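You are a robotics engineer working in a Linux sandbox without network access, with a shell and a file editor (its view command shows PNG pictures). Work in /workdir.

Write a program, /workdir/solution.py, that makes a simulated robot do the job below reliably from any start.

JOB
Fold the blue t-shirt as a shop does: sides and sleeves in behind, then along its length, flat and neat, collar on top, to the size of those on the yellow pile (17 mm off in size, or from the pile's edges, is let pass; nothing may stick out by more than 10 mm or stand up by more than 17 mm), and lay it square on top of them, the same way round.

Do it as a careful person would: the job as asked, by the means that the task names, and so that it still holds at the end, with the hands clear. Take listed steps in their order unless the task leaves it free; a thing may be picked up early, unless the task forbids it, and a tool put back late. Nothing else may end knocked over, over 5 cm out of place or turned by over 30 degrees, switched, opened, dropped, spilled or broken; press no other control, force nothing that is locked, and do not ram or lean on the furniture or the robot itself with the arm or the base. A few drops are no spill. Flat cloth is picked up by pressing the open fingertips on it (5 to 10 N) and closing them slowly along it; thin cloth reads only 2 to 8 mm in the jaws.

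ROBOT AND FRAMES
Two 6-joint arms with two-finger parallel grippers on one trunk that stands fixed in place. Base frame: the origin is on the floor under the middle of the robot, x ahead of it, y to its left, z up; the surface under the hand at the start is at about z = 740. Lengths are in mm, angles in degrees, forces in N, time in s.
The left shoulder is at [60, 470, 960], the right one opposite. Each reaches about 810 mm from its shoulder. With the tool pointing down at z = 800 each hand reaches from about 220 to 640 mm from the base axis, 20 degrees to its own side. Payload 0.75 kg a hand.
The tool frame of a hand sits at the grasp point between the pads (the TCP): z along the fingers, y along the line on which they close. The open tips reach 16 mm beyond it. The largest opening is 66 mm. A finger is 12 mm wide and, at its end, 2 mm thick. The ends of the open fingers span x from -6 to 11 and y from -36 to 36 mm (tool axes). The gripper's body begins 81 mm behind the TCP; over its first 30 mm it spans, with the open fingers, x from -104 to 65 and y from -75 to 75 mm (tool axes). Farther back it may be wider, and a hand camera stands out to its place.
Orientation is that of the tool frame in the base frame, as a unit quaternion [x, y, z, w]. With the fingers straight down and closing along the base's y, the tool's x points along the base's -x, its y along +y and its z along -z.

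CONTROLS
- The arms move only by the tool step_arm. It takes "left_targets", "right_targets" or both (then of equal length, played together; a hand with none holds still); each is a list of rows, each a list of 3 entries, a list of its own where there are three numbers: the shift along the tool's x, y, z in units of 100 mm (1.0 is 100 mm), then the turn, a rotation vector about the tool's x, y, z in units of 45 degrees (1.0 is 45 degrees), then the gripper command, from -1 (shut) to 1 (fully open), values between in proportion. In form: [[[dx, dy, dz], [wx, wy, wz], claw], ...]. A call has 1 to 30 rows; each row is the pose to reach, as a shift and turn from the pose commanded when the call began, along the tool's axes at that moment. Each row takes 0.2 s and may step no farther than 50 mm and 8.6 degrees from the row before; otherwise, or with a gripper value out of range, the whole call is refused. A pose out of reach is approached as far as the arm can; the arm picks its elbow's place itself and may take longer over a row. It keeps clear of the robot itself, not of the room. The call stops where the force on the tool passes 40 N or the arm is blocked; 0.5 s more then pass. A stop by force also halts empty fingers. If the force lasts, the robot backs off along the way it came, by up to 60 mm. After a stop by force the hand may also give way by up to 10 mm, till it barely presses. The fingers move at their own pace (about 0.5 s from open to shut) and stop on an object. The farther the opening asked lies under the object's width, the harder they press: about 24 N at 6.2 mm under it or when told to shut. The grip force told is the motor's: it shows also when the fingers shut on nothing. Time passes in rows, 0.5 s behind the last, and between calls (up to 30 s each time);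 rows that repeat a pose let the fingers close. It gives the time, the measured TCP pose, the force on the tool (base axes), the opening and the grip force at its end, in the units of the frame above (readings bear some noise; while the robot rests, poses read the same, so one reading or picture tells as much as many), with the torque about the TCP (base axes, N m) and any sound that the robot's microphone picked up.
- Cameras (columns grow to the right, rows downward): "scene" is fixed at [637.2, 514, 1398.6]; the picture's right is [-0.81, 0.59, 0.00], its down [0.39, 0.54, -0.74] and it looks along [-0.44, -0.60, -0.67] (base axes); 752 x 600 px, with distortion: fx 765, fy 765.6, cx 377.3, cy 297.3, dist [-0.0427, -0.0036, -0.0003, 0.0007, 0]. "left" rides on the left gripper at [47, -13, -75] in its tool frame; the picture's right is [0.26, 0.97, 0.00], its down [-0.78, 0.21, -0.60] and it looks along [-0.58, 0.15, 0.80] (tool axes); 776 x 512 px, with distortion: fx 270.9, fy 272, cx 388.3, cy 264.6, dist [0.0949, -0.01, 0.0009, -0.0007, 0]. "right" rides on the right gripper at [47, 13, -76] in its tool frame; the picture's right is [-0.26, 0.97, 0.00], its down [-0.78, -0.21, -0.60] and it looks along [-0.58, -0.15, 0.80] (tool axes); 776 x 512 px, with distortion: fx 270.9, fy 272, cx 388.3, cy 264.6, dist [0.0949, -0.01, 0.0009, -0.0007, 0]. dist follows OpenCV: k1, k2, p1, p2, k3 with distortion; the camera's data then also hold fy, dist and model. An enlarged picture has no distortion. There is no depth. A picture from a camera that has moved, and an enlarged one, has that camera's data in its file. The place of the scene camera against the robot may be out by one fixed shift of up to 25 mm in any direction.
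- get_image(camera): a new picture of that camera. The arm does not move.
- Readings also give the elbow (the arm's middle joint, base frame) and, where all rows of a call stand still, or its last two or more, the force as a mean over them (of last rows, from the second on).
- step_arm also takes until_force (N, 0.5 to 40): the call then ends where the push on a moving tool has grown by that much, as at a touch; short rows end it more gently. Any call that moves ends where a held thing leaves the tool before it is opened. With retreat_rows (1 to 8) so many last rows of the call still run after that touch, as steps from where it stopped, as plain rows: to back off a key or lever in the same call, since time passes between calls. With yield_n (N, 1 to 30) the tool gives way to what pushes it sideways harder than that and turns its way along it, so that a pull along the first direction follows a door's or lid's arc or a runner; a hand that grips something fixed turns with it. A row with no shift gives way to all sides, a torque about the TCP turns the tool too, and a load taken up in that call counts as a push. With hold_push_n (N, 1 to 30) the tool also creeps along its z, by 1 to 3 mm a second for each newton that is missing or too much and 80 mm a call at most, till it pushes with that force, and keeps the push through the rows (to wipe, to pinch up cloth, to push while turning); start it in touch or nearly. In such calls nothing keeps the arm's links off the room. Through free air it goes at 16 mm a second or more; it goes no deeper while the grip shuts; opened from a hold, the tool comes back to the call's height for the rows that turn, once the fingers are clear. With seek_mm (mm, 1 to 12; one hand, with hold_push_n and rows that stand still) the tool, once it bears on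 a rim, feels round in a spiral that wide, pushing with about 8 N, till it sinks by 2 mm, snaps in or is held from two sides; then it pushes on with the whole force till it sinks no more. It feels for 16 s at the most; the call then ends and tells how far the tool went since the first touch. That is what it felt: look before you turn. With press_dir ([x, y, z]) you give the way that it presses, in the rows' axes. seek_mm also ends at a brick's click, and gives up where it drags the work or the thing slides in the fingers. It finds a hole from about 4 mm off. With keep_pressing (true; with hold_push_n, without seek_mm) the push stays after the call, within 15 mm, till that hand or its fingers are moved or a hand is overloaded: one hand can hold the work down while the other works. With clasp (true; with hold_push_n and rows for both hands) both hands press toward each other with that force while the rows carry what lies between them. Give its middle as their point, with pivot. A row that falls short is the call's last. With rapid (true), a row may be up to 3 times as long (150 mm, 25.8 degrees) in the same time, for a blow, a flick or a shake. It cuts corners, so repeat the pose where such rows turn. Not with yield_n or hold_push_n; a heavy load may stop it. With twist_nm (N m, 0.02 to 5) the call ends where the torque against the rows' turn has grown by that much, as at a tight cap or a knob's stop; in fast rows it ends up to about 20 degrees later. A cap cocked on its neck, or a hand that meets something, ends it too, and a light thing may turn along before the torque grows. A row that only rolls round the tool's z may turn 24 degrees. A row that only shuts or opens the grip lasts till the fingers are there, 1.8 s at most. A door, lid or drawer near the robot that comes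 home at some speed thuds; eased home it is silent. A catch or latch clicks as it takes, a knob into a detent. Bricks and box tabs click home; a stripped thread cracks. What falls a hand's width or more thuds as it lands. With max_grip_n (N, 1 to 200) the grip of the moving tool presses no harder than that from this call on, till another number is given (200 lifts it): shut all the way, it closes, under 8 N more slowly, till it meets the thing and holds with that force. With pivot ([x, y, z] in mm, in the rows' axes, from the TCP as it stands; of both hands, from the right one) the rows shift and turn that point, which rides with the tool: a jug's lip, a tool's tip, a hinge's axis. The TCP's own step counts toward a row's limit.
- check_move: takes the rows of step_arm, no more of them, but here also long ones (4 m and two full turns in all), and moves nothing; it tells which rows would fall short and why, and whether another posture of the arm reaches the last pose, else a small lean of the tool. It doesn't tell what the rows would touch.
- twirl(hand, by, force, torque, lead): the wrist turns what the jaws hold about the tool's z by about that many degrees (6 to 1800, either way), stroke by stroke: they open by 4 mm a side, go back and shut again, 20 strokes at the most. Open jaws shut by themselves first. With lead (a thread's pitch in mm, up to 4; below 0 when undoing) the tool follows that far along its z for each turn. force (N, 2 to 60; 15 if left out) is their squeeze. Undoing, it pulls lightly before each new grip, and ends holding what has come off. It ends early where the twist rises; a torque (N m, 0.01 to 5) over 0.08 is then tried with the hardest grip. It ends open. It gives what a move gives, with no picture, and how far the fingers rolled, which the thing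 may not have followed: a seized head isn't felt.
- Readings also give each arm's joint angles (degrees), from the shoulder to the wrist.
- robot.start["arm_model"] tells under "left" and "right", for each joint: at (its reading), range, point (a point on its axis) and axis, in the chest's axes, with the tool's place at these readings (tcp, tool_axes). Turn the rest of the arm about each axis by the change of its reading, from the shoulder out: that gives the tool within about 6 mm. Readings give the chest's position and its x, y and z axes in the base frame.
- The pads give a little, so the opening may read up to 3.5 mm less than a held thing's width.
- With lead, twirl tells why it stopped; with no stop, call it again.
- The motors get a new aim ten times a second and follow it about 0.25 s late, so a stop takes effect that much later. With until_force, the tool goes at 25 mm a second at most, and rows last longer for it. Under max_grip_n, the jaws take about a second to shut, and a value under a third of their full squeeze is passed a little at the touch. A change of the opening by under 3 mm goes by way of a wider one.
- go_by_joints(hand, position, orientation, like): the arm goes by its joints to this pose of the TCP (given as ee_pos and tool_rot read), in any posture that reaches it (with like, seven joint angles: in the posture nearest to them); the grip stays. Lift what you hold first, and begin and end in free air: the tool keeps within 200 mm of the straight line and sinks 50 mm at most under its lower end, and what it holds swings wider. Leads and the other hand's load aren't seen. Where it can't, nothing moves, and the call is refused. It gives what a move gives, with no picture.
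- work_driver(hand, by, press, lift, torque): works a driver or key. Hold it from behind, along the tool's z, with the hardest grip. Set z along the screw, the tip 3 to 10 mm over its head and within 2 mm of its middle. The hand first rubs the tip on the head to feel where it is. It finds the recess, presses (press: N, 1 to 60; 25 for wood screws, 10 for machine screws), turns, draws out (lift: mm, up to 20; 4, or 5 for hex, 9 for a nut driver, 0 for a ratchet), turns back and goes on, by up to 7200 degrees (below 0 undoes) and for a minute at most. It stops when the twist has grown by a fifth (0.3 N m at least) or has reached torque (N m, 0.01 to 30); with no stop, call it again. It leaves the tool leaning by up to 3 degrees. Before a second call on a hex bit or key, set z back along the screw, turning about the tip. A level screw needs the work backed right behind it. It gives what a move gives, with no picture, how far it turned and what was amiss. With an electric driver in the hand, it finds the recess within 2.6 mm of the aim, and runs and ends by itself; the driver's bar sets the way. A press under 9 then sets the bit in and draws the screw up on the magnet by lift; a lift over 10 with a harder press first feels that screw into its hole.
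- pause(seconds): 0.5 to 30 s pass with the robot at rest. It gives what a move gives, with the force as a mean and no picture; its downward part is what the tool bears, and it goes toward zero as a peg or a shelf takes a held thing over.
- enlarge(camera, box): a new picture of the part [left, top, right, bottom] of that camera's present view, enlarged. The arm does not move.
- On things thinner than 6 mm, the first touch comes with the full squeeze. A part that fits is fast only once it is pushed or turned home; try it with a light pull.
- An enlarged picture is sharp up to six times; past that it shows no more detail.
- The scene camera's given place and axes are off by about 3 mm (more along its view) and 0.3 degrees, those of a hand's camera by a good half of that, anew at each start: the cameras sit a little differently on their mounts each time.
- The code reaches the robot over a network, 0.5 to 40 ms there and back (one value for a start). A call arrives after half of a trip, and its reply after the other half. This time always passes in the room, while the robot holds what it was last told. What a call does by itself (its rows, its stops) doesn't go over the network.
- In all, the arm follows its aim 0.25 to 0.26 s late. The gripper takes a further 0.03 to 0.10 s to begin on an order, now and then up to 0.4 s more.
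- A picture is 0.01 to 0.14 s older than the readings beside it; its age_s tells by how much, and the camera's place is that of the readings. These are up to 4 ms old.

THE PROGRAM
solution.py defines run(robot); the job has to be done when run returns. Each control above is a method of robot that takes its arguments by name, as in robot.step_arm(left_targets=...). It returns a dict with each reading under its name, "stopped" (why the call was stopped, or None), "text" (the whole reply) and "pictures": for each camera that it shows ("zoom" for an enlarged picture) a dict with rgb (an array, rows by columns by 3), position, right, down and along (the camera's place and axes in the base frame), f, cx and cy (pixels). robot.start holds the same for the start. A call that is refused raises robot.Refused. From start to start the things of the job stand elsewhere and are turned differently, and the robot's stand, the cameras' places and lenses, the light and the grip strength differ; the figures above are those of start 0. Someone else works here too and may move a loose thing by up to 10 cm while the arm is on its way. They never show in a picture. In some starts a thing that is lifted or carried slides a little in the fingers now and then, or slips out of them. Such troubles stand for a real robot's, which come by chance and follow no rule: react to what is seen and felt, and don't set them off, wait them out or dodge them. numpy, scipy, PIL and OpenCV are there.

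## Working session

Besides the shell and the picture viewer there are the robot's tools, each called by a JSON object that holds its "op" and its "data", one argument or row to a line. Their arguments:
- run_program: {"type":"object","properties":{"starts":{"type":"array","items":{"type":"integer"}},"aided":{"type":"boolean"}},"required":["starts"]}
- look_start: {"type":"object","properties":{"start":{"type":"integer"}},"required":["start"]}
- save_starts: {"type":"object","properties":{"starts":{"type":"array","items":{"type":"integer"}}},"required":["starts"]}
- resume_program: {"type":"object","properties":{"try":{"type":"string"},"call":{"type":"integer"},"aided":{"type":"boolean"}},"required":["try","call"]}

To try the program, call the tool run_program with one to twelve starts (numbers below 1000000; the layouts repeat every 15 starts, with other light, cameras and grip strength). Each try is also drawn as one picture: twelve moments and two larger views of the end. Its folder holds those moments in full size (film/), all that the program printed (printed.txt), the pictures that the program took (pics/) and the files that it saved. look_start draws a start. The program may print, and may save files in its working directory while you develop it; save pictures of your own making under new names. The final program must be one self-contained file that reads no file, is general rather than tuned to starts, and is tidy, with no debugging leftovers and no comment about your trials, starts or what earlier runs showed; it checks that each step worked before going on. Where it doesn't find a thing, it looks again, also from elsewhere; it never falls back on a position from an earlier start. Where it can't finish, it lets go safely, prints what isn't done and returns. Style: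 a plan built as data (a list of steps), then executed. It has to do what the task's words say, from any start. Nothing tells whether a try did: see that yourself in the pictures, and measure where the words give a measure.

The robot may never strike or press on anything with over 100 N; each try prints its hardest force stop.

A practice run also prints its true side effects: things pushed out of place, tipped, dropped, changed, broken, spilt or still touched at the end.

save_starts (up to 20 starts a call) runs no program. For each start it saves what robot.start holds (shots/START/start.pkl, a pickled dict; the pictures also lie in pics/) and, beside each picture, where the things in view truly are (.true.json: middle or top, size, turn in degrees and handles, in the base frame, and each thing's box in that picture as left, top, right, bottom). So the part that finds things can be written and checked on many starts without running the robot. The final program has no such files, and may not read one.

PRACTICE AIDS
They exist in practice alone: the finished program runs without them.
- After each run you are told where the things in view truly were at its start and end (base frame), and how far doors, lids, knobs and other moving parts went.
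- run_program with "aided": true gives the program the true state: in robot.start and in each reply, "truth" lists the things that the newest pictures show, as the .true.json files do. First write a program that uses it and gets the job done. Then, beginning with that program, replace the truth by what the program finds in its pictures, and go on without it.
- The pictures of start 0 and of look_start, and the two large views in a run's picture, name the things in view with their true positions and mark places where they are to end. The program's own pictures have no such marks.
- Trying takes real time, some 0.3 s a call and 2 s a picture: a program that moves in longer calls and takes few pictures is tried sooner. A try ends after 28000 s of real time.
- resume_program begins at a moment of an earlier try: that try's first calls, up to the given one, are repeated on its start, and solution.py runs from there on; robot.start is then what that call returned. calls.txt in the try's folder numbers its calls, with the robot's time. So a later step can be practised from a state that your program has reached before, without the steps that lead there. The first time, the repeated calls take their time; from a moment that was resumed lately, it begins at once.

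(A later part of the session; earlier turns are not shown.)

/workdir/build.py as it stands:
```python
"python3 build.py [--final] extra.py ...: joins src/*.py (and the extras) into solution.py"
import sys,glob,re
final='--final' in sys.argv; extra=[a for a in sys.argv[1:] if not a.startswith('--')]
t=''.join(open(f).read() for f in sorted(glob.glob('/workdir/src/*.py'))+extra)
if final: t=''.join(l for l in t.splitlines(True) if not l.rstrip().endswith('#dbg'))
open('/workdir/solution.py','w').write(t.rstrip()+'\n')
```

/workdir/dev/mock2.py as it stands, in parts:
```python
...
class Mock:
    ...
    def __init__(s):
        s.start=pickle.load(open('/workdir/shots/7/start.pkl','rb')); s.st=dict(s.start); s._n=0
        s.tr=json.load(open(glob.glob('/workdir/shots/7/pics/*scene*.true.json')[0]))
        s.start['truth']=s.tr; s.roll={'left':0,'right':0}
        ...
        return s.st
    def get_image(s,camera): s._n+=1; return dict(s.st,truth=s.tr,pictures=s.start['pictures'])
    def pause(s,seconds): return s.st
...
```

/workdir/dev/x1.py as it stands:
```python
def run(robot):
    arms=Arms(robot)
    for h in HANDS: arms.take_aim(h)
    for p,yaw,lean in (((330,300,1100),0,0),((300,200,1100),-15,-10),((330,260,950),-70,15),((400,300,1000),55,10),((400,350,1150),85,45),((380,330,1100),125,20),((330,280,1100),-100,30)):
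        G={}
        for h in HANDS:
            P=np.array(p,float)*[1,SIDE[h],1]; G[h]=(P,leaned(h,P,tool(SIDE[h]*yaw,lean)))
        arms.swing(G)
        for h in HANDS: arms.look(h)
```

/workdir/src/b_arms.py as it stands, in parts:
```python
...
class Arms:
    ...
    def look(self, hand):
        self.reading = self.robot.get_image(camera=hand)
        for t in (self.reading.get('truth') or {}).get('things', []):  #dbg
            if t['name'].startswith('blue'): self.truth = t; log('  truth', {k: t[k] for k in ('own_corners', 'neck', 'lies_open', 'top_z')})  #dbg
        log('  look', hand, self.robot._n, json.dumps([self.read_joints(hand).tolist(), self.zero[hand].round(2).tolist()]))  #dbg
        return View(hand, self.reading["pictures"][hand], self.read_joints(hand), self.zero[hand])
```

{"op": "run_program", "data": {
  "starts": [0,1,2,3,4,5,6,7,9,10,11,13],
  "aided": true
}}

```text
start 0: the program crashed; ended at 4 s after 4 calls; force stops 0; side effects: none; picture: runs/029_start0/film.png
truly, at the start (base frame, mm): blue t-shirt middle [482.0, 110.0, 768.0], its own corners (two of the hem, then the upper outer ends) [[515.0, 40.0, 742.0], [441.0, 100.0, 741.0], [560.0, 149.0, 741.0], [531.0, 112.0, 776.0]], the middle of its top edge [524.0, 123.0, 769.0], 22% lying open; folded yellow t-shirt middle [415.0, 335.0, 771.0], turned -86.0 degrees; folded yellow t-shirt middle [428.0, 342.0, 750.0], turned -89.0 degrees; red tape gun middle [589.0, -256.0, 769.0], turned 10.0 degrees; brown carton left bottom flap middle [305.0, -405.0, 749.0], turned to 0.0 degrees (shut 90.0, open 0.0); brown carton left wall middle [395.0, -405.0, 749.0], turned to 2.0 degrees (shut 90.0, open 0.0); brown carton left top flap middle [485.0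, -405.0, 749.0], turned to 0.0 degrees (shut 90.0, open 0.0)
truly, at the end (base frame, mm): blue t-shirt middle [482.0, 110.0, 768.0], its own corners (two of the hem, then the upper outer ends) [[515.0, 40.0, 742.0], [441.0, 100.0, 741.0], [560.0, 149.0, 741.0], [531.0, 112.0, 776.0]], the middle of its top edge [524.0, 123.0, 769.0], 22% lying open; folded yellow t-shirt middle [415.0, 335.0, 771.0], turned -86.0 degrees; folded yellow t-shirt middle [428.0, 342.0, 750.0], turned -89.0 degrees; brown carton left bottom flap middle [305.0, -405.0, 749.0], turned to 0.0 degrees (shut 90.0, open 0.0); brown carton left wall middle [395.0, -405.0, 749.0], turned to 2.0 degrees (shut 90.0, open 0.0); brown carton front bottom flap middle [301.0, -440.0, 742.0], turned to 0.0 degrees (shut 90.0, open 0.0); brown carton middle [395.0, -440.0, 742.0], turned -90.0 degrees; brown carton left top flap middle [485.0, -405.0, 749.0], turned to 0.0 degrees (shut 90.0, open 0.0); brown carton front top flap middle [489.0, -440.0, 742.0], turned to 0.0 degrees (shut 90.0, open 0.0); red tape gun middle [589.0, -256.0, 769.0], turned 10.0 degrees
truly, parts that move: brown carton left bottom flap turns from 90 (shut) to 0 (open) degrees: 0 at the start, 0 to 0 on the way, 0 at the end; brown carton left wall turns from 90 (shut) to 0 (open) degrees: 2 at the start, 2 to 2 on the way, 2 at the end; brown carton left top flap turns from 90 (shut) to 0 (open) degrees: 0 at the start, 0 to 0 on the way, 0 at the end; brown carton front bottom flap turns from 90 (shut) to 0 (open) degrees: 0 at the start, 0 to 0 on the way, 0 at the end; brown carton front top flap turns from 90 (shut) to 0 (open) degrees: 0 at the start, 0 to 0 on the way, 0 at the end
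Traceback (most recent call last):
  File "solution.py", line 377, in run
    for h in HANDS: arms.look(h)
                    ~~~~~~~~~^^^
  File "solution.py", line 256, in look
    for t in (self.reading.get('truth') or {}).get('things', []):  #dbg
             ^^^^^^^^^^^^^^^^^^^^^^^^^^^^^^^^^^^^^
AttributeError: 'list' object has no attribute 'get'

start 1: the program crashed; ended at 4 s after 4 calls; force stops 0; side effects: none; picture: runs/029_start1/film.png
truly, at the start (base frame, mm): blue t-shirt middle [435.0, 90.0, 768.0], its own corners (two of the hem, then the upper outer ends) [[467.0, 19.0, 742.0], [394.0, 80.0, 741.0], [513.0, 127.0, 741.0], [485.0, 91.0, 777.0]], the middle of its top edge [477.0, 102.0, 769.0], 22% lying open; folded yellow t-shirt middle [396.0, 341.0, 771.0], turned -99.0 degrees; folded yellow t-shirt middle [406.0, 338.0, 750.0], turned -102.0 degrees; red tape gun middle [589.0, -256.0, 769.0], turned 10.0 degrees; brown carton left bottom flap middle [305.0, -405.0, 749.0], turned to 0.0 degrees (shut 90.0, open 0.0); brown carton left wall middle [395.0, -405.0, 749.0], turned to 2.0 degrees (shut 90.0, open 0.0); brown carton left top flap middle [485.0, -405.0, 749.0], turned to 0.0 degrees (shut 90.0, open 0.0)
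truly, at the end (base frame, mm): blue t-shirt middle [435.0, 90.0, 768.0], its own corners (two of the hem, then the upper outer ends) [[467.0, 19.0, 742.0], [394.0, 80.0, 741.0], [513.0, 127.0, 741.0], [485.0, 91.0, 777.0]], the middle of its top edge [477.0, 102.0, 769.0], 22% lying open; folded yellow t-shirt middle [396.0, 341.0, 771.0], turned -99.0 degrees; folded yellow t-shirt middle [406.0, 338.0, 750.0], turned -102.0 degrees; brown carton left bottom flap middle [305.0, -405.0, 749.0], turned to 0.0 degrees (shut 90.0, open 0.0); brown carton left wall middle [395.0, -405.0, 749.0], turned to 2.0 degrees (shut 90.0, open 0.0); brown carton front bottom flap middle [301.0, -440.0, 742.0], turned to 0.0 degrees (shut 90.0, open 0.0); brown carton middle [395.0, -440.0, 742.0], turned -90.0 degrees; brown carton left top flap middle [485.0, -405.0, 749.0], turned to 0.0 degrees (shut 90.0, open 0.0); brown carton front top flap middle [489.0, -440.0, 742.0], turned to 0.0 degrees (shut 90.0, open 0.0); red tape gun middle [589.0, -256.0, 769.0], turned 10.0 degrees
truly, parts that move: brown carton left bottom flap turns from 90 (shut) to 0 (open) degrees: 0 at the start, 0 to 0 on the way, 0 at the end; brown carton left wall turns from 90 (shut) to 0 (open) degrees: 2 at the start, 2 to 2 on the way, 2 at the end; brown carton left top flap turns from 90 (shut) to 0 (open) degrees: 0 at the start, 0 to 0 on the way, 0 at the end; brown carton front bottom flap turns from 90 (shut) to 0 (open) degrees: 0 at the start, 0 to 0 on the way, 0 at the end; brown carton front top flap turns from 90 (shut) to 0 (open) degrees: 0 at the start, 0 to 0 on the way, 0 at the end
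Traceback (most recent call last):
  File "solution.py", line 377, in run
    for h in HANDS: arms.look(h)
                    ~~~~~~~~~^^^
  File "solution.py", line 256, in look
    for t in (self.reading.get('truth') or {}).get('things', []):  #dbg
             ^^^^^^^^^^^^^^^^^^^^^^^^^^^^^^^^^^^^^
AttributeError: 'list' object has no attribute 'get'

start 2: the program crashed; ended at 4 s after 4 calls; force stops 0; side effects: none; picture: runs/029_start2/film.png
truly, at the start (base frame, mm): blue t-shirt middle [495.0, -80.0, 768.0], its own corners (two of the hem, then the upper outer ends) [[566.0, -112.0, 742.0], [470.0, -114.0, 741.0], [529.0, 0.0, 741.0], [531.0, -46.0, 776.0]], the middle of its top edge [519.0, -42.0, 769.0], 22% lying open; red tape gun middle [589.0, -456.0, 769.0], turned 10.0 degrees; folded yellow t-shirt middle [524.0, 155.0, 771.0], turned -79.0 degrees; brown carton left wall middle [395.0, -605.0, 749.0], turned to 2.0 degrees (shut 90.0, open 0.0); brown carton left top flap middle [485.0, -605.0, 749.0], turned to 0.0 degrees (shut 90.0, open 0.0); brown carton left bottom flap middle [305.0, -605.0, 749.0], turned to 0.0 degrees (shut 90.0, open 0.0); folded yellow t-shirt middle [534.0, 167.0, 750.0], turned -82.0 degrees; brown carton middle [395.0, -640.0, 742.0], turned -90.0 degrees; brown carton front top flap middle [489.0, -640.0, 742.0], turned to 0.0 degrees (shut 90.0, open 0.0); brown carton front bottom flap middle [301.0, -640.0, 742.0], turned to 0.0 degrees (shut 90.0, open 0.0)
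truly, at the end (base frame, mm): blue t-shirt middle [495.0, -80.0, 768.0], its own corners (two of the hem, then the upper outer ends) [[566.0, -112.0, 742.0], [470.0, -114.0, 741.0], [529.0, 0.0, 741.0], [531.0, -46.0, 776.0]], the middle of its top edge [519.0, -42.0, 769.0], 22% lying open; folded yellow t-shirt middle [524.0, 155.0, 771.0], turned -79.0 degrees; folded yellow t-shirt middle [534.0, 167.0, 750.0], turned -82.0 degrees
truly, parts that move: brown carton left wall turns from 90 (shut) to 0 (open) degrees: 2 at the start, 2 to 2 on the way, 2 at the end; brown carton left top flap turns from 90 (shut) to 0 (open) degrees: 0 at the start, 0 to 0 on the way, 0 at the end; brown carton left bottom flap turns from 90 (shut) to 0 (open) degrees: 0 at the start, 0 to 0 on the way, 0 at the end; brown carton front top flap turns from 90 (shut) to 0 (open) degrees: 0 at the start, 0 to 0 on the way, 0 at the end; brown carton front bottom flap turns from 90 (shut) to 0 (open) degrees: 0 at the start, 0 to 0 on the way, 0 at the end
Traceback (most recent call last):
  File "solution.py", line 377, in run
    for h in HANDS: arms.look(h)
                    ~~~~~~~~~^^^
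  File "solution.py", line 256, in look
    for t in (self.reading.get('truth') or {}).get('things', []):  #dbg
             ^^^^^^^^^^^^^^^^^^^^^^^^^^^^^^^^^^^^^
AttributeError: 'list' object has no attribute 'get'

start 3: the program crashed; ended at 3 s after 4 calls; force stops 0; side effects: none; picture: runs/029_start3/film.png
truly, at the start (base frame, mm): blue t-shirt middle [310.0, 41.0, 768.0], its own corners (two of the hem, then the upper outer ends) [[369.0, -10.0, 742.0], [276.0, 15.0, 741.0], [365.0, 108.0, 741.0], [354.0, 63.0, 776.0]], the middle of its top edge [343.0, 70.0, 769.0], 22% lying open; folded yellow t-shirt middle [398.0, 260.0, 771.0], turned -103.0 degrees; folded yellow t-shirt middle [407.0, 259.0, 750.0], turned -105.0 degrees; red tape gun middle [489.0, -356.0, 769.0], turned 10.0 degrees
truly, at the end (base frame, mm): blue t-shirt middle [310.0, 41.0, 768.0], its own corners (two of the hem, then the upper outer ends) [[369.0, -10.0, 742.0], [276.0, 15.0, 741.0], [365.0, 108.0, 741.0], [354.0, 63.0, 776.0]], the middle of its top edge [343.0, 70.0, 769.0], 22% lying open; folded yellow t-shirt middle [398.0, 260.0, 771.0], turned -103.0 degrees; folded yellow t-shirt middle [407.0, 259.0, 750.0], turned -105.0 degrees; red tape gun middle [489.0, -356.0, 769.0], turned 10.0 degrees; brown carton left wall middle [295.0, -505.0, 749.0], turned to 2.0 degrees (shut 90.0, open 0.0); brown carton left top flap middle [385.0, -505.0, 749.0], turned to 0.0 degrees (shut 90.0, open 0.0); brown carton left bottom flap middle [205.0, -505.0, 749.0], turned to 0.0 degrees (shut 90.0, open 0.0); brown carton middle [295.0, -540.0, 742.0], turned -90.0 degrees; brown carton front top flap middle [389.0, -540.0, 742.0], turned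 to 0.0 degrees (shut 90.0, open 0.0); brown carton front bottom flap middle [201.0, -540.0, 742.0], turned to 0.0 degrees (shut 90.0, open 0.0)
truly, parts that move: brown carton left wall turns from 90 (shut) to 0 (open) degrees: 2 at the start, 2 to 2 on the way, 2 at the end; brown carton left top flap turns from 90 (shut) to 0 (open) degrees: 0 at the start, 0 to 0 on the way, 0 at the end; brown carton left bottom flap turns from 90 (shut) to 0 (open) degrees: 0 at the start, 0 to 0 on the way, 0 at the end; brown carton front top flap turns from 90 (shut) to 0 (open) degrees: 0 at the start, 0 to 0 on the way, 0 at the end; brown carton front bottom flap turns from 90 (shut) to 0 (open) degrees: 0 at the start, 0 to 0 on the way, 0 at the end
Traceback (most recent call last):
  File "solution.py", line 377, in run
    for h in HANDS: arms.look(h)
                    ~~~~~~~~~^^^
  File "solution.py", line 256, in look
    for t in (self.reading.get('truth') or {}).get('things', []):  #dbg
             ^^^^^^^^^^^^^^^^^^^^^^^^^^^^^^^^^^^^^
AttributeError: 'list' object has no attribute 'get'

start 4: the program crashed; ended at 4 s after 4 calls; force stops 0; side effects: none; picture: runs/029_start4/film.png
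truly, at the start (base frame, mm): blue t-shirt middle [434.0, -18.0, 768.0], its own corners (two of the hem, then the upper outer ends) [[471.0, -86.0, 742.0], [394.0, -29.0, 741.0], [511.0, 24.0, 741.0], [484.0, -13.0, 777.0]], the middle of its top edge [476.0, -2.0, 769.0], 22% lying open; folded yellow t-shirt middle [451.0, 189.0, 771.0], turned -83.0 degrees; folded yellow t-shirt middle [463.0, 199.0, 750.0], turned -85.0 degrees
truly, at the end (base frame, mm): blue t-shirt middle [434.0, -18.0, 768.0], its own corners (two of the hem, then the upper outer ends) [[471.0, -86.0, 742.0], [394.0, -29.0, 741.0], [511.0, 24.0, 741.0], [484.0, -13.0, 777.0]], the middle of its top edge [476.0, -2.0, 769.0], 22% lying open; folded yellow t-shirt middle [451.0, 189.0, 771.0], turned -83.0 degrees; folded yellow t-shirt middle [463.0, 199.0, 750.0], turned -85.0 degrees; red tape gun middle [539.0, -406.0, 769.0], turned 10.0 degrees; brown carton left wall middle [345.0, -555.0, 749.0], turned to 2.0 degrees (shut 90.0, open 0.0); brown carton left bottom flap middle [255.0, -555.0, 749.0], turned to 0.0 degrees (shut 90.0, open 0.0); brown carton left top flap middle [435.0, -555.0, 749.0], turned to 0.0 degrees (shut 90.0, open 0.0)
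truly, parts that move: brown carton left wall turns from 90 (shut) to 0 (open) degrees: 2 at the start, 2 to 2 on the way, 2 at the end; brown carton left bottom flap turns from 90 (shut) to 0 (open) degrees: 0 at the start, 0 to 0 on the way, 0 at the end; brown carton left top flap turns from 90 (shut) to 0 (open) degrees: 0 at the start, 0 to 0 on the way, 0 at the end
Traceback (most recent call last):
  File "solution.py", line 377, in run
    for h in HANDS: arms.look(h)
                    ~~~~~~~~~^^^
  File "solution.py", line 256, in look
    for t in (self.reading.get('truth') or {}).get('things', []):  #dbg
             ^^^^^^^^^^^^^^^^^^^^^^^^^^^^^^^^^^^^^
AttributeError: 'list' object has no attribute 'get'

start 5: the program crashed; ended at 4 s after 4 calls; force stops 0; side effects: none; picture: runs/029_start5/film.png
truly, at the start (base frame, mm): blue t-shirt middle [418.0, -138.0, 768.0], its own corners (two of the hem, then the upper outer ends) [[482.0, -182.0, 742.0], [387.0, -167.0, 741.0], [466.0, -66.0, 741.0], [460.0, -111.0, 776.0]], the middle of its top edge [448.0, -105.0, 769.0], 22% lying open; folded yellow t-shirt middle [433.0, 138.0, 771.0], turned -85.0 degrees; folded yellow t-shirt middle [445.0, 146.0, 750.0], turned -88.0 degrees; light switch rocker middle [733.0, 70.0, 1193.0], turned to 7.0 degrees (shut -7.0, open 7.0)
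truly, at the end (base frame, mm): blue t-shirt middle [418.0, -138.0, 768.0], its own corners (two of the hem, then the upper outer ends) [[482.0, -182.0, 742.0], [387.0, -167.0, 741.0], [466.0, -66.0, 741.0], [460.0, -111.0, 776.0]], the middle of its top edge [448.0, -105.0, 769.0], 22% lying open; folded yellow t-shirt middle [433.0, 138.0, 771.0], turned -85.0 degrees; folded yellow t-shirt middle [445.0, 146.0, 750.0], turned -88.0 degrees; red tape gun middle [539.0, -506.0, 769.0], turned 10.0 degrees
truly, parts that move: light switch rocker turns from -7 (shut) to 7 (open) degrees: 7 at the start, 7 to 7 on the way, 7 at the end
Traceback (most recent call last):
  File "solution.py", line 377, in run
    for h in HANDS: arms.look(h)
                    ~~~~~~~~~^^^
  File "solution.py", line 256, in look
    for t in (self.reading.get('truth') or {}).get('things', []):  #dbg
             ^^^^^^^^^^^^^^^^^^^^^^^^^^^^^^^^^^^^^
AttributeError: 'list' object has no attribute 'get'

start 6: the program crashed; ended at 3 s after 4 calls; force stops 0; side effects: none; picture: runs/029_start6/film.png
truly, at the start (base frame, mm): blue t-shirt middle [418.0, 57.0, 768.0], its own corners (two of the hem, then the upper outer ends) [[465.0, -5.0, 742.0], [380.0, 39.0, 741.0], [486.0, 111.0, 741.0], [466.0, 70.0, 776.0]], the middle of its top edge [457.0, 79.0, 769.0], 22% lying open; folded yellow t-shirt middle [469.0, 265.0, 771.0], turned -102.0 degrees; folded yellow t-shirt middle [478.0, 264.0, 750.0], turned -105.0 degrees
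truly, at the end (base frame, mm): blue t-shirt middle [418.0, 57.0, 768.0], its own corners (two of the hem, then the upper outer ends) [[465.0, -5.0, 742.0], [380.0, 39.0, 741.0], [486.0, 111.0, 741.0], [466.0, 70.0, 776.0]], the middle of its top edge [457.0, 79.0, 769.0], 22% lying open; folded yellow t-shirt middle [469.0, 265.0, 771.0], turned -102.0 degrees; folded yellow t-shirt middle [478.0, 264.0, 750.0], turned -105.0 degrees; brown carton left bottom flap middle [305.0, -505.0, 749.0], turned to 0.0 degrees (shut 90.0, open 0.0); brown carton left wall middle [395.0, -505.0, 749.0], turned to 2.0 degrees (shut 90.0, open 0.0); brown carton front bottom flap middle [301.0, -540.0, 742.0], turned to 0.0 degrees (shut 90.0, open 0.0); brown carton left top flap middle [485.0, -505.0, 749.0], turned to 0.0 degrees (shut 90.0, open 0.0); brown carton middle [395.0, -540.0, 742.0], turned -90.0 degrees; red tape gun middle [589.0, -356.0, 769.0], turned 10.0 degrees
truly, parts that move: brown carton left bottom flap turns from 90 (shut) to 0 (open) degrees: 0 at the start, 0 to 0 on the way, 0 at the end; brown carton left wall turns from 90 (shut) to 0 (open) degrees: 2 at the start, 2 to 2 on the way, 2 at the end; brown carton front bottom flap turns from 90 (shut) to 0 (open) degrees: 0 at the start, 0 to 0 on the way, 0 at the end; brown carton left top flap turns from 90 (shut) to 0 (open) degrees: 0 at the start, 0 to 0 on the way, 0 at the end
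Traceback (most recent call last):
  File "solution.py", line 377, in run
    for h in HANDS: arms.look(h)
                    ~~~~~~~~~^^^
  File "solution.py", line 256, in look
    for t in (self.reading.get('truth') or {}).get('things', []):  #dbg
             ^^^^^^^^^^^^^^^^^^^^^^^^^^^^^^^^^^^^^
AttributeError: 'list' object has no attribute 'get'

start 7: the program crashed; ended at 4 s after 4 calls; force stops 0; side effects: none; picture: runs/029_start7/film.png
truly, at the start (base frame, mm): blue t-shirt middle [423.0, 50.0, 768.0], its own corners (two of the hem, then the upper outer ends) [[493.0, 16.0, 742.0], [396.0, 16.0, 741.0], [459.0, 129.0, 741.0], [460.0, 83.0, 777.0]], the middle of its top edge [447.0, 87.0, 769.0], 22% lying open; folded yellow t-shirt middle [399.0, 338.0, 771.0], turned -90.0 degrees; folded yellow t-shirt middle [409.0, 341.0, 750.0], turned -93.0 degrees; red tape gun middle [539.0, -306.0, 769.0], turned 10.0 degrees
truly, at the end (base frame, mm): blue t-shirt middle [423.0, 50.0, 768.0], its own corners (two of the hem, then the upper outer ends) [[493.0, 16.0, 742.0], [396.0, 16.0, 741.0], [459.0, 129.0, 741.0], [460.0, 83.0, 777.0]], the middle of its top edge [447.0, 87.0, 769.0], 22% lying open; folded yellow t-shirt middle [399.0, 338.0, 771.0], turned -90.0 degrees; folded yellow t-shirt middle [409.0, 341.0, 750.0], turned -93.0 degrees; brown carton left wall middle [345.0, -455.0, 749.0], turned to 2.0 degrees (shut 90.0, open 0.0); brown carton left bottom flap middle [255.0, -455.0, 749.0], turned to 0.0 degrees (shut 90.0, open 0.0); brown carton left top flap middle [435.0, -455.0, 749.0], turned to 0.0 degrees (shut 90.0, open 0.0); red tape gun middle [539.0, -306.0, 769.0], turned 10.0 degrees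; brown carton middle [345.0, -490.0, 742.0], turned -90.0 degrees; brown carton front bottom flap middle [251.0, -490.0, 742.0], turned to 0.0 degrees (shut 90.0, open 0.0); brown carton front top flap middle [439.0, -490.0, 742.0], turned to 0.0 degrees (shut 90.0, open 0.0)
truly, parts that move: brown carton left wall turns from 90 (shut) to 0 (open) degrees: 2 at the start, 2 to 2 on the way, 2 at the end; brown carton left bottom flap turns from 90 (shut) to 0 (open) degrees: 0 at the start, 0 to 0 on the way, 0 at the end; brown carton left top flap turns from 90 (shut) to 0 (open) degrees: 0 at the start, 0 to 0 on the way, 0 at the end; brown carton front bottom flap turns from 90 (shut) to 0 (open) degrees: 0 at the start, 0 to 0 on the way, 0 at the end; brown carton front top flap turns from 90 (shut) to 0 (open) degrees: 0 at the start, 0 to 0 on the way, 0 at the end
Traceback (most recent call last):
  File "solution.py", line 377, in run
    for h in HANDS: arms.look(h)
                    ~~~~~~~~~^^^
  File "solution.py", line 256, in look
    for t in (self.reading.get('truth') or {}).get('things', []):  #dbg
             ^^^^^^^^^^^^^^^^^^^^^^^^^^^^^^^^^^^^^
AttributeError: 'list' object has no attribute 'get'

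start 9: the program crashed; ended at 3 s after 4 calls; force stops 0; side effects: none; picture: runs/029_start9/film.png
truly, at the start (base frame, mm): blue t-shirt middle [388.0, 42.0, 768.0], its own corners (two of the hem, then the upper outer ends) [[415.0, -31.0, 742.0], [346.0, 36.0, 741.0], [470.0, 73.0, 741.0], [438.0, 40.0, 777.0]], the middle of its top edge [432.0, 51.0, 769.0], 22% lying open; folded yellow t-shirt middle [423.0, 314.0, 771.0], turned -88.0 degrees; folded yellow t-shirt middle [433.0, 318.0, 750.0], turned -90.0 degrees; red tape gun middle [539.0, -306.0, 769.0], turned 10.0 degrees; brown carton left wall middle [345.0, -455.0, 749.0], turned to 2.0 degrees (shut 90.0, open 0.0); brown carton left bottom flap middle [255.0, -455.0, 749.0], turned to 0.0 degrees (shut 90.0, open 0.0); brown carton left top flap middle [435.0, -455.0, 749.0], turned to 0.0 degrees (shut 90.0, open 0.0)
truly, at the end (base frame, mm): blue t-shirt middle [388.0, 42.0, 768.0], its own corners (two of the hem, then the upper outer ends) [[415.0, -31.0, 742.0], [346.0, 36.0, 741.0], [470.0, 73.0, 741.0], [438.0, 40.0, 777.0]], the middle of its top edge [432.0, 51.0, 769.0], 22% lying open; folded yellow t-shirt middle [423.0, 314.0, 771.0], turned -88.0 degrees; folded yellow t-shirt middle [433.0, 318.0, 750.0], turned -90.0 degrees; brown carton left wall middle [345.0, -455.0, 749.0], turned to 2.0 degrees (shut 90.0, open 0.0); brown carton left bottom flap middle [255.0, -455.0, 749.0], turned to 0.0 degrees (shut 90.0, open 0.0); brown carton left top flap middle [435.0, -455.0, 749.0], turned to 0.0 degrees (shut 90.0, open 0.0); red tape gun middle [539.0, -306.0, 769.0], turned 10.0 degrees; brown carton middle [345.0, -490.0, 742.0],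 turned -90.0 degrees; brown carton front bottom flap middle [251.0, -490.0, 742.0], turned to 0.0 degrees (shut 90.0, open 0.0); brown carton front top flap middle [439.0, -490.0, 742.0], turned to 0.0 degrees (shut 90.0, open 0.0)
truly, parts that move: brown carton left wall turns from 90 (shut) to 0 (open) degrees: 2 at the start, 2 to 2 on the way, 2 at the end; brown carton left bottom flap turns from 90 (shut) to 0 (open) degrees: 0 at the start, 0 to 0 on the way, 0 at the end; brown carton left top flap turns from 90 (shut) to 0 (open) degrees: 0 at the start, 0 to 0 on the way, 0 at the end; brown carton front bottom flap turns from 90 (shut) to 0 (open) degrees: 0 at the start, 0 to 0 on the way, 0 at the end; brown carton front top flap turns from 90 (shut) to 0 (open) degrees: 0 at the start, 0 to 0 on the way, 0 at the end
Traceback (most recent call last):
  File "solution.py", line 377, in run
    for h in HANDS: arms.look(h)
                    ~~~~~~~~~^^^
  File "solution.py", line 256, in look
    for t in (self.reading.get('truth') or {}).get('things', []):  #dbg
             ^^^^^^^^^^^^^^^^^^^^^^^^^^^^^^^^^^^^^
AttributeError: 'list' object has no attribute 'get'

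start 10: the program crashed; ended at 4 s after 4 calls; force stops 0; side effects: none; picture: runs/029_start10/film.png
truly, at the start (base frame, mm): blue t-shirt middle [436.0, -150.0, 768.0], its own corners (two of the hem, then the upper outer ends) [[478.0, -215.0, 742.0], [396.0, -165.0, 741.0], [508.0, -102.0, 741.0], [485.0, -141.0, 776.0]], the middle of its top edge [476.0, -131.0, 769.0], 22% lying open; folded yellow t-shirt middle [384.0, 95.0, 771.0], turned -91.0 degrees; folded yellow t-shirt middle [394.0, 97.0, 750.0], turned -94.0 degrees
truly, at the end (base frame, mm): blue t-shirt middle [436.0, -150.0, 768.0], its own corners (two of the hem, then the upper outer ends) [[478.0, -215.0, 742.0], [396.0, -165.0, 741.0], [508.0, -102.0, 741.0], [485.0, -141.0, 776.0]], the middle of its top edge [476.0, -131.0, 769.0], 22% lying open; folded yellow t-shirt middle [384.0, 95.0, 771.0], turned -91.0 degrees; folded yellow t-shirt middle [394.0, 97.0, 750.0], turned -94.0 degrees; red tape gun middle [539.0, -506.0, 769.0], turned 10.0 degrees
Traceback (most recent call last):
  File "solution.py", line 377, in run
    for h in HANDS: arms.look(h)
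                    ~~~~~~~~~^^^
  File "solution.py", line 256, in look
    for t in (self.reading.get('truth') or {}).get('things', []):  #dbg
             ^^^^^^^^^^^^^^^^^^^^^^^^^^^^^^^^^^^^^
AttributeError: 'list' object has no attribute 'get'

start 11: the program crashed; ended at 4 s after 4 calls; force stops 0; side effects: none; picture: runs/029_start11/film.png
truly, at the start (base frame, mm): blue t-shirt middle [532.0, -141.0, 768.0], its own corners (two of the hem, then the upper outer ends) [[594.0, -188.0, 742.0], [500.0, -169.0, 741.0], [583.0, -71.0, 741.0], [575.0, -116.0, 776.0]], the middle of its top edge [563.0, -110.0, 769.0], 22% lying open; folded yellow t-shirt middle [426.0, 100.0, 771.0], turned -81.0 degrees; folded yellow t-shirt middle [438.0, 111.0, 750.0], turned -84.0 degrees; red tape gun middle [639.0, -506.0, 769.0], turned 10.0 degrees; brown carton left wall middle [445.0, -655.0, 749.0], turned to 2.0 degrees (shut 90.0, open 0.0); brown carton left top flap middle [535.0, -655.0, 749.0], turned to 0.0 degrees (shut 90.0, open 0.0); brown carton left bottom flap middle [355.0, -655.0, 749.0], turned to 0.0 degrees (shut 90.0, open 0.0)
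truly, at the end (base frame, mm): blue t-shirt middle [532.0, -141.0, 768.0], its own corners (two of the hem, then the upper outer ends) [[594.0, -188.0, 742.0], [500.0, -169.0, 741.0], [583.0, -71.0, 741.0], [575.0, -116.0, 776.0]], the middle of its top edge [563.0, -110.0, 769.0], 22% lying open; folded yellow t-shirt middle [426.0, 100.0, 771.0], turned -81.0 degrees; folded yellow t-shirt middle [438.0, 111.0, 750.0], turned -84.0 degrees
truly, parts that move: brown carton left wall turns from 90 (shut) to 0 (open) degrees: 2 at the start, 2 to 2 on the way, 2 at the end; brown carton left top flap turns from 90 (shut) to 0 (open) degrees: 0 at the start, 0 to 0 on the way, 0 at the end; brown carton left bottom flap turns from 90 (shut) to 0 (open) degrees: 0 at the start, 0 to 0 on the way, 0 at the end
Traceback (most recent call last):
  File "solution.py", line 377, in run
    for h in HANDS: arms.look(h)
                    ~~~~~~~~~^^^
  File "solution.py", line 256, in look
    for t in (self.reading.get('truth') or {}).get('things', []):  #dbg
             ^^^^^^^^^^^^^^^^^^^^^^^^^^^^^^^^^^^^^
AttributeError: 'list' object has no attribute 'get'

start 13: the program crashed; ended at 3 s after 4 calls; force stops 0; side effects: none; picture: runs/029_start13/film.png
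truly, at the start (base frame, mm): blue t-shirt middle [424.0, -88.0, 768.0], its own corners (two of the hem, then the upper outer ends) [[466.0, -154.0, 742.0], [384.0, -103.0, 741.0], [496.0, -40.0, 741.0], [473.0, -80.0, 776.0]], the middle of its top edge [464.0, -70.0, 769.0], 22% lying open; folded yellow t-shirt middle [476.0, 224.0, 771.0], turned -97.0 degrees; folded yellow t-shirt middle [486.0, 221.0, 750.0], turned -99.0 degrees; red tape gun middle [539.0, -406.0, 769.0], turned 10.0 degrees; brown carton left top flap middle [435.0, -555.0, 749.0], turned to 0.0 degrees (shut 90.0, open 0.0); brown carton left wall middle [345.0, -555.0, 749.0], turned to 2.0 degrees (shut 90.0, open 0.0)
truly, at the end (base frame, mm): blue t-shirt middle [424.0, -88.0, 768.0], its own corners (two of the hem, then the upper outer ends) [[466.0, -154.0, 742.0], [384.0, -103.0, 741.0], [496.0, -40.0, 741.0], [473.0, -80.0, 776.0]], the middle of its top edge [464.0, -70.0, 769.0], 22% lying open; folded yellow t-shirt middle [476.0, 224.0, 771.0], turned -97.0 degrees; folded yellow t-shirt middle [486.0, 221.0, 750.0], turned -99.0 degrees; red tape gun middle [539.0, -406.0, 769.0], turned 10.0 degrees; brown carton left wall middle [345.0, -555.0, 749.0], turned to 2.0 degrees (shut 90.0, open 0.0); brown carton left bottom flap middle [255.0, -555.0, 749.0], turned to 0.0 degrees (shut 90.0, open 0.0); brown carton left top flap middle [435.0, -555.0, 749.0], turned to 0.0 degrees (shut 90.0, open 0.0)
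truly, parts that move: brown carton left top flap turns from 90 (shut) to 0 (open) degrees: 0 at the start, 0 to 0 on the way, 0 at the end; brown carton left wall turns from 90 (shut) to 0 (open) degrees: 2 at the start, 2 to 2 on the way, 2 at the end; brown carton left bottom flap turns from 90 (shut) to 0 (open) degrees: 0 at the start, 0 to 0 on the way, 0 at the end
Traceback (most recent call last):
  File "solution.py", line 377, in run
    for h in HANDS: arms.look(h)
                    ~~~~~~~~~^^^
  File "solution.py", line 256, in look
    for t in (self.reading.get('truth') or {}).get('things', []):  #dbg
             ^^^^^^^^^^^^^^^^^^^^^^^^^^^^^^^^^^^^^
AttributeError: 'list' object has no attribute 'get'
```

```bash
cd /workdir; sed -i "s/for t in (self.reading.get('truth') or {}).get('things', \[\]):/for t in self.reading.get('truth') or []:/" src/b_arms.py; sed -i "s/s.tr=json.load(open(glob.glob('\/workdir\/shots\/7\/pics\/\*scene\*.true.json')\[0\]))/s.tr=json.load(open(glob.glob('\/workdir\/shots\/7\/pics\/*scene*.true.json')[0]))['things']/" dev/mock2.py; rm -rf runs/029*; python3 build.py dev/x1.py && python3 dev/mock2.py
```

```text
mock ok 21.599999999999998
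```

{"op": "run_program", "data": {
  "starts": [1,5,7,11],
  "aided": true
}}

```text
start 1: the program crashed; ended at 4 s after 4 calls; force stops 0; side effects: none; picture: runs/030_start1/film.png
truly, at the start (base frame, mm): blue t-shirt middle [435.0, 90.0, 768.0], its own corners (two of the hem, then the upper outer ends) [[467.0, 19.0, 742.0], [394.0, 80.0, 741.0], [513.0, 127.0, 741.0], [485.0, 91.0, 777.0]], the middle of its top edge [477.0, 102.0, 769.0], 22% lying open; folded yellow t-shirt middle [396.0, 341.0, 771.0], turned -99.0 degrees; folded yellow t-shirt middle [406.0, 338.0, 750.0], turned -102.0 degrees; red tape gun middle [589.0, -256.0, 769.0], turned 10.0 degrees; brown carton left bottom flap middle [305.0, -405.0, 749.0], turned to 0.0 degrees (shut 90.0, open 0.0); brown carton left wall middle [395.0, -405.0, 749.0], turned to 2.0 degrees (shut 90.0, open 0.0); brown carton left top flap middle [485.0, -405.0, 749.0], turned to 0.0 degrees (shut 90.0, open 0.0)
truly, at the end (base frame, mm): blue t-shirt middle [435.0, 90.0, 768.0], its own corners (two of the hem, then the upper outer ends) [[467.0, 19.0, 742.0], [394.0, 80.0, 741.0], [513.0, 127.0, 741.0], [485.0, 91.0, 777.0]], the middle of its top edge [477.0, 102.0, 769.0], 22% lying open; folded yellow t-shirt middle [396.0, 341.0, 771.0], turned -99.0 degrees; folded yellow t-shirt middle [406.0, 338.0, 750.0], turned -102.0 degrees; brown carton left bottom flap middle [305.0, -405.0, 749.0], turned to 0.0 degrees (shut 90.0, open 0.0); brown carton left wall middle [395.0, -405.0, 749.0], turned to 2.0 degrees (shut 90.0, open 0.0); brown carton front bottom flap middle [301.0, -440.0, 742.0], turned to 0.0 degrees (shut 90.0, open 0.0); brown carton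 middle [395.0, -440.0, 742.0], turned -90.0 degrees; brown carton left top flap middle [485.0, -405.0, 749.0], turned to 0.0 degrees (shut 90.0, open 0.0); brown carton front top flap middle [489.0, -440.0, 742.0], turned to 0.0 degrees (shut 90.0, open 0.0); red tape gun middle [589.0, -256.0, 769.0], turned 10.0 degrees
truly, parts that move: brown carton left bottom flap turns from 90 (shut) to 0 (open) degrees: 0 at the start, 0 to 0 on the way, 0 at the end; brown carton left wall turns from 90 (shut) to 0 (open) degrees: 2 at the start, 2 to 2 on the way, 2 at the end; brown carton left top flap turns from 90 (shut) to 0 (open) degrees: 0 at the start, 0 to 0 on the way, 0 at the end; brown carton front bottom flap turns from 90 (shut) to 0 (open) degrees: 0 at the start, 0 to 0 on the way, 0 at the end; brown carton front top flap turns from 90 (shut) to 0 (open) degrees: 0 at the start, 0 to 0 on the way, 0 at the end
Traceback (most recent call last):
  File "solution.py", line 377, in run
    for h in HANDS: arms.look(h)
                    ~~~~~~~~~^^^
  File "solution.py", line 258, in look
    log('  look', hand, self.robot._n, json.dumps([self.read_joints(hand).tolist(), self.zero[hand].round(2).tolist()]))  #dbg
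                                                   ~~~~~~~~~~~~~~~~^^^^^^
  File "solution.py", line 144, in read_joints
    return np.delete(self.reading[hand + "_joint angles"], 2) * [mirror, 1, 1, mirror, 1, mirror]
                     ~~~~~~~~~~~~^^^^^^^^^^^^^^^^^^^^^^^^
KeyError: 'left_joint angles'

start 5: the program crashed; ended at 4 s after 4 calls; force stops 0; side effects: none; picture: runs/030_start5/film.png
truly, at the start (base frame, mm): blue t-shirt middle [418.0, -138.0, 768.0], its own corners (two of the hem, then the upper outer ends) [[482.0, -182.0, 742.0], [387.0, -167.0, 741.0], [466.0, -66.0, 741.0], [460.0, -111.0, 776.0]], the middle of its top edge [448.0, -105.0, 769.0], 22% lying open; folded yellow t-shirt middle [433.0, 138.0, 771.0], turned -85.0 degrees; folded yellow t-shirt middle [445.0, 146.0, 750.0], turned -88.0 degrees; light switch rocker middle [733.0, 70.0, 1193.0], turned to 7.0 degrees (shut -7.0, open 7.0)
truly, at the end (base frame, mm): blue t-shirt middle [418.0, -138.0, 768.0], its own corners (two of the hem, then the upper outer ends) [[482.0, -182.0, 742.0], [387.0, -167.0, 741.0], [466.0, -66.0, 741.0], [460.0, -111.0, 776.0]], the middle of its top edge [448.0, -105.0, 769.0], 22% lying open; folded yellow t-shirt middle [433.0, 138.0, 771.0], turned -85.0 degrees; folded yellow t-shirt middle [445.0, 146.0, 750.0], turned -88.0 degrees; red tape gun middle [539.0, -506.0, 769.0], turned 10.0 degrees
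truly, parts that move: light switch rocker turns from -7 (shut) to 7 (open) degrees: 7 at the start, 7 to 7 on the way, 7 at the end
Traceback (most recent call last):
  File "solution.py", line 377, in run
    for h in HANDS: arms.look(h)
                    ~~~~~~~~~^^^
  File "solution.py", line 258, in look
    log('  look', hand, self.robot._n, json.dumps([self.read_joints(hand).tolist(), self.zero[hand].round(2).tolist()]))  #dbg
                                                   ~~~~~~~~~~~~~~~~^^^^^^
  File "solution.py", line 144, in read_joints
    return np.delete(self.reading[hand + "_joint angles"], 2) * [mirror, 1, 1, mirror, 1, mirror]
                     ~~~~~~~~~~~~^^^^^^^^^^^^^^^^^^^^^^^^
KeyError: 'left_joint angles'

start 7: the program crashed; ended at 4 s after 4 calls; force stops 0; side effects: none; picture: runs/030_start7/film.png
truly, at the start (base frame, mm): blue t-shirt middle [423.0, 50.0, 768.0], its own corners (two of the hem, then the upper outer ends) [[493.0, 16.0, 742.0], [396.0, 16.0, 741.0], [459.0, 129.0, 741.0], [460.0, 83.0, 777.0]], the middle of its top edge [447.0, 87.0, 769.0], 22% lying open; folded yellow t-shirt middle [399.0, 338.0, 771.0], turned -90.0 degrees; folded yellow t-shirt middle [409.0, 341.0, 750.0], turned -93.0 degrees; red tape gun middle [539.0, -306.0, 769.0], turned 10.0 degrees
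truly, at the end (base frame, mm): blue t-shirt middle [423.0, 50.0, 768.0], its own corners (two of the hem, then the upper outer ends) [[493.0, 16.0, 742.0], [396.0, 16.0, 741.0], [459.0, 129.0, 741.0], [460.0, 83.0, 777.0]], the middle of its top edge [447.0, 87.0, 769.0], 22% lying open; folded yellow t-shirt middle [399.0, 338.0, 771.0], turned -90.0 degrees; folded yellow t-shirt middle [409.0, 341.0, 750.0], turned -93.0 degrees; brown carton left wall middle [345.0, -455.0, 749.0], turned to 2.0 degrees (shut 90.0, open 0.0); brown carton left bottom flap middle [255.0, -455.0, 749.0], turned to 0.0 degrees (shut 90.0, open 0.0); brown carton left top flap middle [435.0, -455.0, 749.0], turned to 0.0 degrees (shut 90.0, open 0.0); red tape gun middle [539.0, -306.0, 769.0], turned 10.0 degrees; brown carton middle [345.0, -490.0, 742.0], turned -90.0 degrees; brown carton front bottom flap middle [251.0, -490.0, 742.0], turned to 0.0 degrees (shut 90.0, open 0.0); brown carton front top flap middle [439.0, -490.0, 742.0], turned to 0.0 degrees (shut 90.0, open 0.0)
truly, parts that move: brown carton left wall turns from 90 (shut) to 0 (open) degrees: 2 at the start, 2 to 2 on the way, 2 at the end; brown carton left bottom flap turns from 90 (shut) to 0 (open) degrees: 0 at the start, 0 to 0 on the way, 0 at the end; brown carton left top flap turns from 90 (shut) to 0 (open) degrees: 0 at the start, 0 to 0 on the way, 0 at the end; brown carton front bottom flap turns from 90 (shut) to 0 (open) degrees: 0 at the start, 0 to 0 on the way, 0 at the end; brown carton front top flap turns from 90 (shut) to 0 (open) degrees: 0 at the start, 0 to 0 on the way, 0 at the end
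Traceback (most recent call last):
  File "solution.py", line 377, in run
    for h in HANDS: arms.look(h)
                    ~~~~~~~~~^^^
  File "solution.py", line 258, in look
    log('  look', hand, self.robot._n, json.dumps([self.read_joints(hand).tolist(), self.zero[hand].round(2).tolist()]))  #dbg
                                                   ~~~~~~~~~~~~~~~~^^^^^^
  File "solution.py", line 144, in read_joints
    return np.delete(self.reading[hand + "_joint angles"], 2) * [mirror, 1, 1, mirror, 1, mirror]
                     ~~~~~~~~~~~~^^^^^^^^^^^^^^^^^^^^^^^^
KeyError: 'left_joint angles'

start 11: the program crashed; ended at 4 s after 4 calls; force stops 0; side effects: none; picture: runs/030_start11/film.png
truly, at the start (base frame, mm): blue t-shirt middle [532.0, -141.0, 768.0], its own corners (two of the hem, then the upper outer ends) [[594.0, -188.0, 742.0], [500.0, -169.0, 741.0], [583.0, -71.0, 741.0], [575.0, -116.0, 776.0]], the middle of its top edge [563.0, -110.0, 769.0], 22% lying open; folded yellow t-shirt middle [426.0, 100.0, 771.0], turned -81.0 degrees; folded yellow t-shirt middle [438.0, 111.0, 750.0], turned -84.0 degrees; red tape gun middle [639.0, -506.0, 769.0], turned 10.0 degrees; brown carton left wall middle [445.0, -655.0, 749.0], turned to 2.0 degrees (shut 90.0, open 0.0); brown carton left top flap middle [535.0, -655.0, 749.0], turned to 0.0 degrees (shut 90.0, open 0.0); brown carton left bottom flap middle [355.0, -655.0, 749.0], turned to 0.0 degrees (shut 90.0, open 0.0)
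truly, at the end (base frame, mm): blue t-shirt middle [532.0, -141.0, 768.0], its own corners (two of the hem, then the upper outer ends) [[594.0, -188.0, 742.0], [500.0, -169.0, 741.0], [583.0, -71.0, 741.0], [575.0, -116.0, 776.0]], the middle of its top edge [563.0, -110.0, 769.0], 22% lying open; folded yellow t-shirt middle [426.0, 100.0, 771.0], turned -81.0 degrees; folded yellow t-shirt middle [438.0, 111.0, 750.0], turned -84.0 degrees
truly, parts that move: brown carton left wall turns from 90 (shut) to 0 (open) degrees: 2 at the start, 2 to 2 on the way, 2 at the end; brown carton left top flap turns from 90 (shut) to 0 (open) degrees: 0 at the start, 0 to 0 on the way, 0 at the end; brown carton left bottom flap turns from 90 (shut) to 0 (open) degrees: 0 at the start, 0 to 0 on the way, 0 at the end
Traceback (most recent call last):
  File "solution.py", line 377, in run
    for h in HANDS: arms.look(h)
                    ~~~~~~~~~^^^
  File "solution.py", line 258, in look
    log('  look', hand, self.robot._n, json.dumps([self.read_joints(hand).tolist(), self.zero[hand].round(2).tolist()]))  #dbg
                                                   ~~~~~~~~~~~~~~~~^^^^^^
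  File "solution.py", line 144, in read_joints
    return np.delete(self.reading[hand + "_joint angles"], 2) * [mirror, 1, 1, mirror, 1, mirror]
                     ~~~~~~~~~~~~^^^^^^^^^^^^^^^^^^^^^^^^
KeyError: 'left_joint angles'
```

```bash
cd /workdir; python3 - <<'E'
s=open('src/b_arms.py').read()
s=s.replace("self.reading = self.robot.get_image(camera=hand)","reply = self.robot.get_image(camera=hand)").replace("for t in self.reading.get('truth') or []","for t in reply.get('truth') or []").replace('self.reading["pictures"][hand]','reply["pictures"][hand]')
open('src/b_arms.py','w').write(s)
s=open('dev/mock2.py').read()
s=s.replace("return dict(s.st,truth=s.tr,pictures","return dict(truth=s.tr,pictures")
open('dev/mock2.py','w').write(s)
E
rm -rf runs/030*; python3 build.py dev/x1.py && python3 dev/mock2.py
```

```text
mock ok 21.599999999999998
```

{"op": "run_program", "data": {
  "starts": [1],
  "aided": true
}}

```text
start 1: the program ran to its end; ended at 24 s after 24 calls; force stops 0; side effects: none; picture: runs/031_start1/film.png
truly, at the start (base frame, mm): blue t-shirt middle [435.0, 90.0, 768.0], its own corners (two of the hem, then the upper outer ends) [[467.0, 19.0, 742.0], [394.0, 80.0, 741.0], [513.0, 127.0, 741.0], [485.0, 91.0, 777.0]], the middle of its top edge [477.0, 102.0, 769.0], 22% lying open; folded yellow t-shirt middle [396.0, 341.0, 771.0], turned -99.0 degrees; folded yellow t-shirt middle [406.0, 338.0, 750.0], turned -102.0 degrees; red tape gun middle [589.0, -256.0, 769.0], turned 10.0 degrees; brown carton left bottom flap middle [305.0, -405.0, 749.0], turned to 0.0 degrees (shut 90.0, open 0.0); brown carton left wall middle [395.0, -405.0, 749.0], turned to 2.0 degrees (shut 90.0, open 0.0); brown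 carton left top flap middle [485.0, -405.0, 749.0], turned to 0.0 degrees (shut 90.0, open 0.0)
truly, at the end (base frame, mm): blue t-shirt middle [435.0, 90.0, 768.0], its own corners (two of the hem, then the upper outer ends) [[467.0, 19.0, 742.0], [394.0, 80.0, 741.0], [513.0, 127.0, 741.0], [485.0, 91.0, 777.0]], the middle of its top edge [477.0, 102.0, 769.0], 22% lying open; folded yellow t-shirt middle [396.0, 341.0, 771.0], turned -99.0 degrees; folded yellow t-shirt middle [406.0, 338.0, 750.0], turned -102.0 degrees; brown carton left bottom flap middle [305.0, -405.0, 749.0], turned to 0.0 degrees (shut 90.0, open 0.0); brown carton left wall middle [395.0, -405.0, 749.0], turned to 2.0 degrees (shut 90.0, open 0.0); brown carton front bottom flap middle [301.0, -440.0, 742.0], turned to 0.0 degrees (shut 90.0, open 0.0); brown carton middle [395.0, -440.0, 742.0], turned -90.0 degrees; brown carton left top flap middle [485.0, -405.0, 749.0], turned to 0.0 degrees (shut 90.0, open 0.0); red tape gun middle [589.0, -256.0, 769.0], turned 10.0 degrees
truly, parts that move: brown carton left bottom flap turns from 90 (shut) to 0 (open) degrees: 0 at the start, 0 to 0 on the way, 0 at the end; brown carton left wall turns from 90 (shut) to 0 (open) degrees: 2 at the start, 2 to 2 on the way, 2 at the end; brown carton left top flap turns from 90 (shut) to 0 (open) degrees: 0 at the start, 0 to 0 on the way, 0 at the end; brown carton front bottom flap turns from 90 (shut) to 0 (open) degrees: 0 at the start, 0 to 0 on the way, 0 at the end; brown carton front top flap turns from 90 (shut) to 0 (open) degrees: 0 at the start, 0 to 0 on the way, 0 at the end; brown carton back bottom flap turns from 90 (shut) to 0 (open) degrees: 0 at the start, 0 to 0 on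 the way, 0 at the end; brown carton back wall turns from 90 (shut) to 0 (open) degrees: 178 at the start, 178 to 178 on the way, 178 at the end; brown carton back top flap turns from 90 (shut) to 0 (open) degrees: 0 at the start, 0 to 0 on the way, 0 at the end
```

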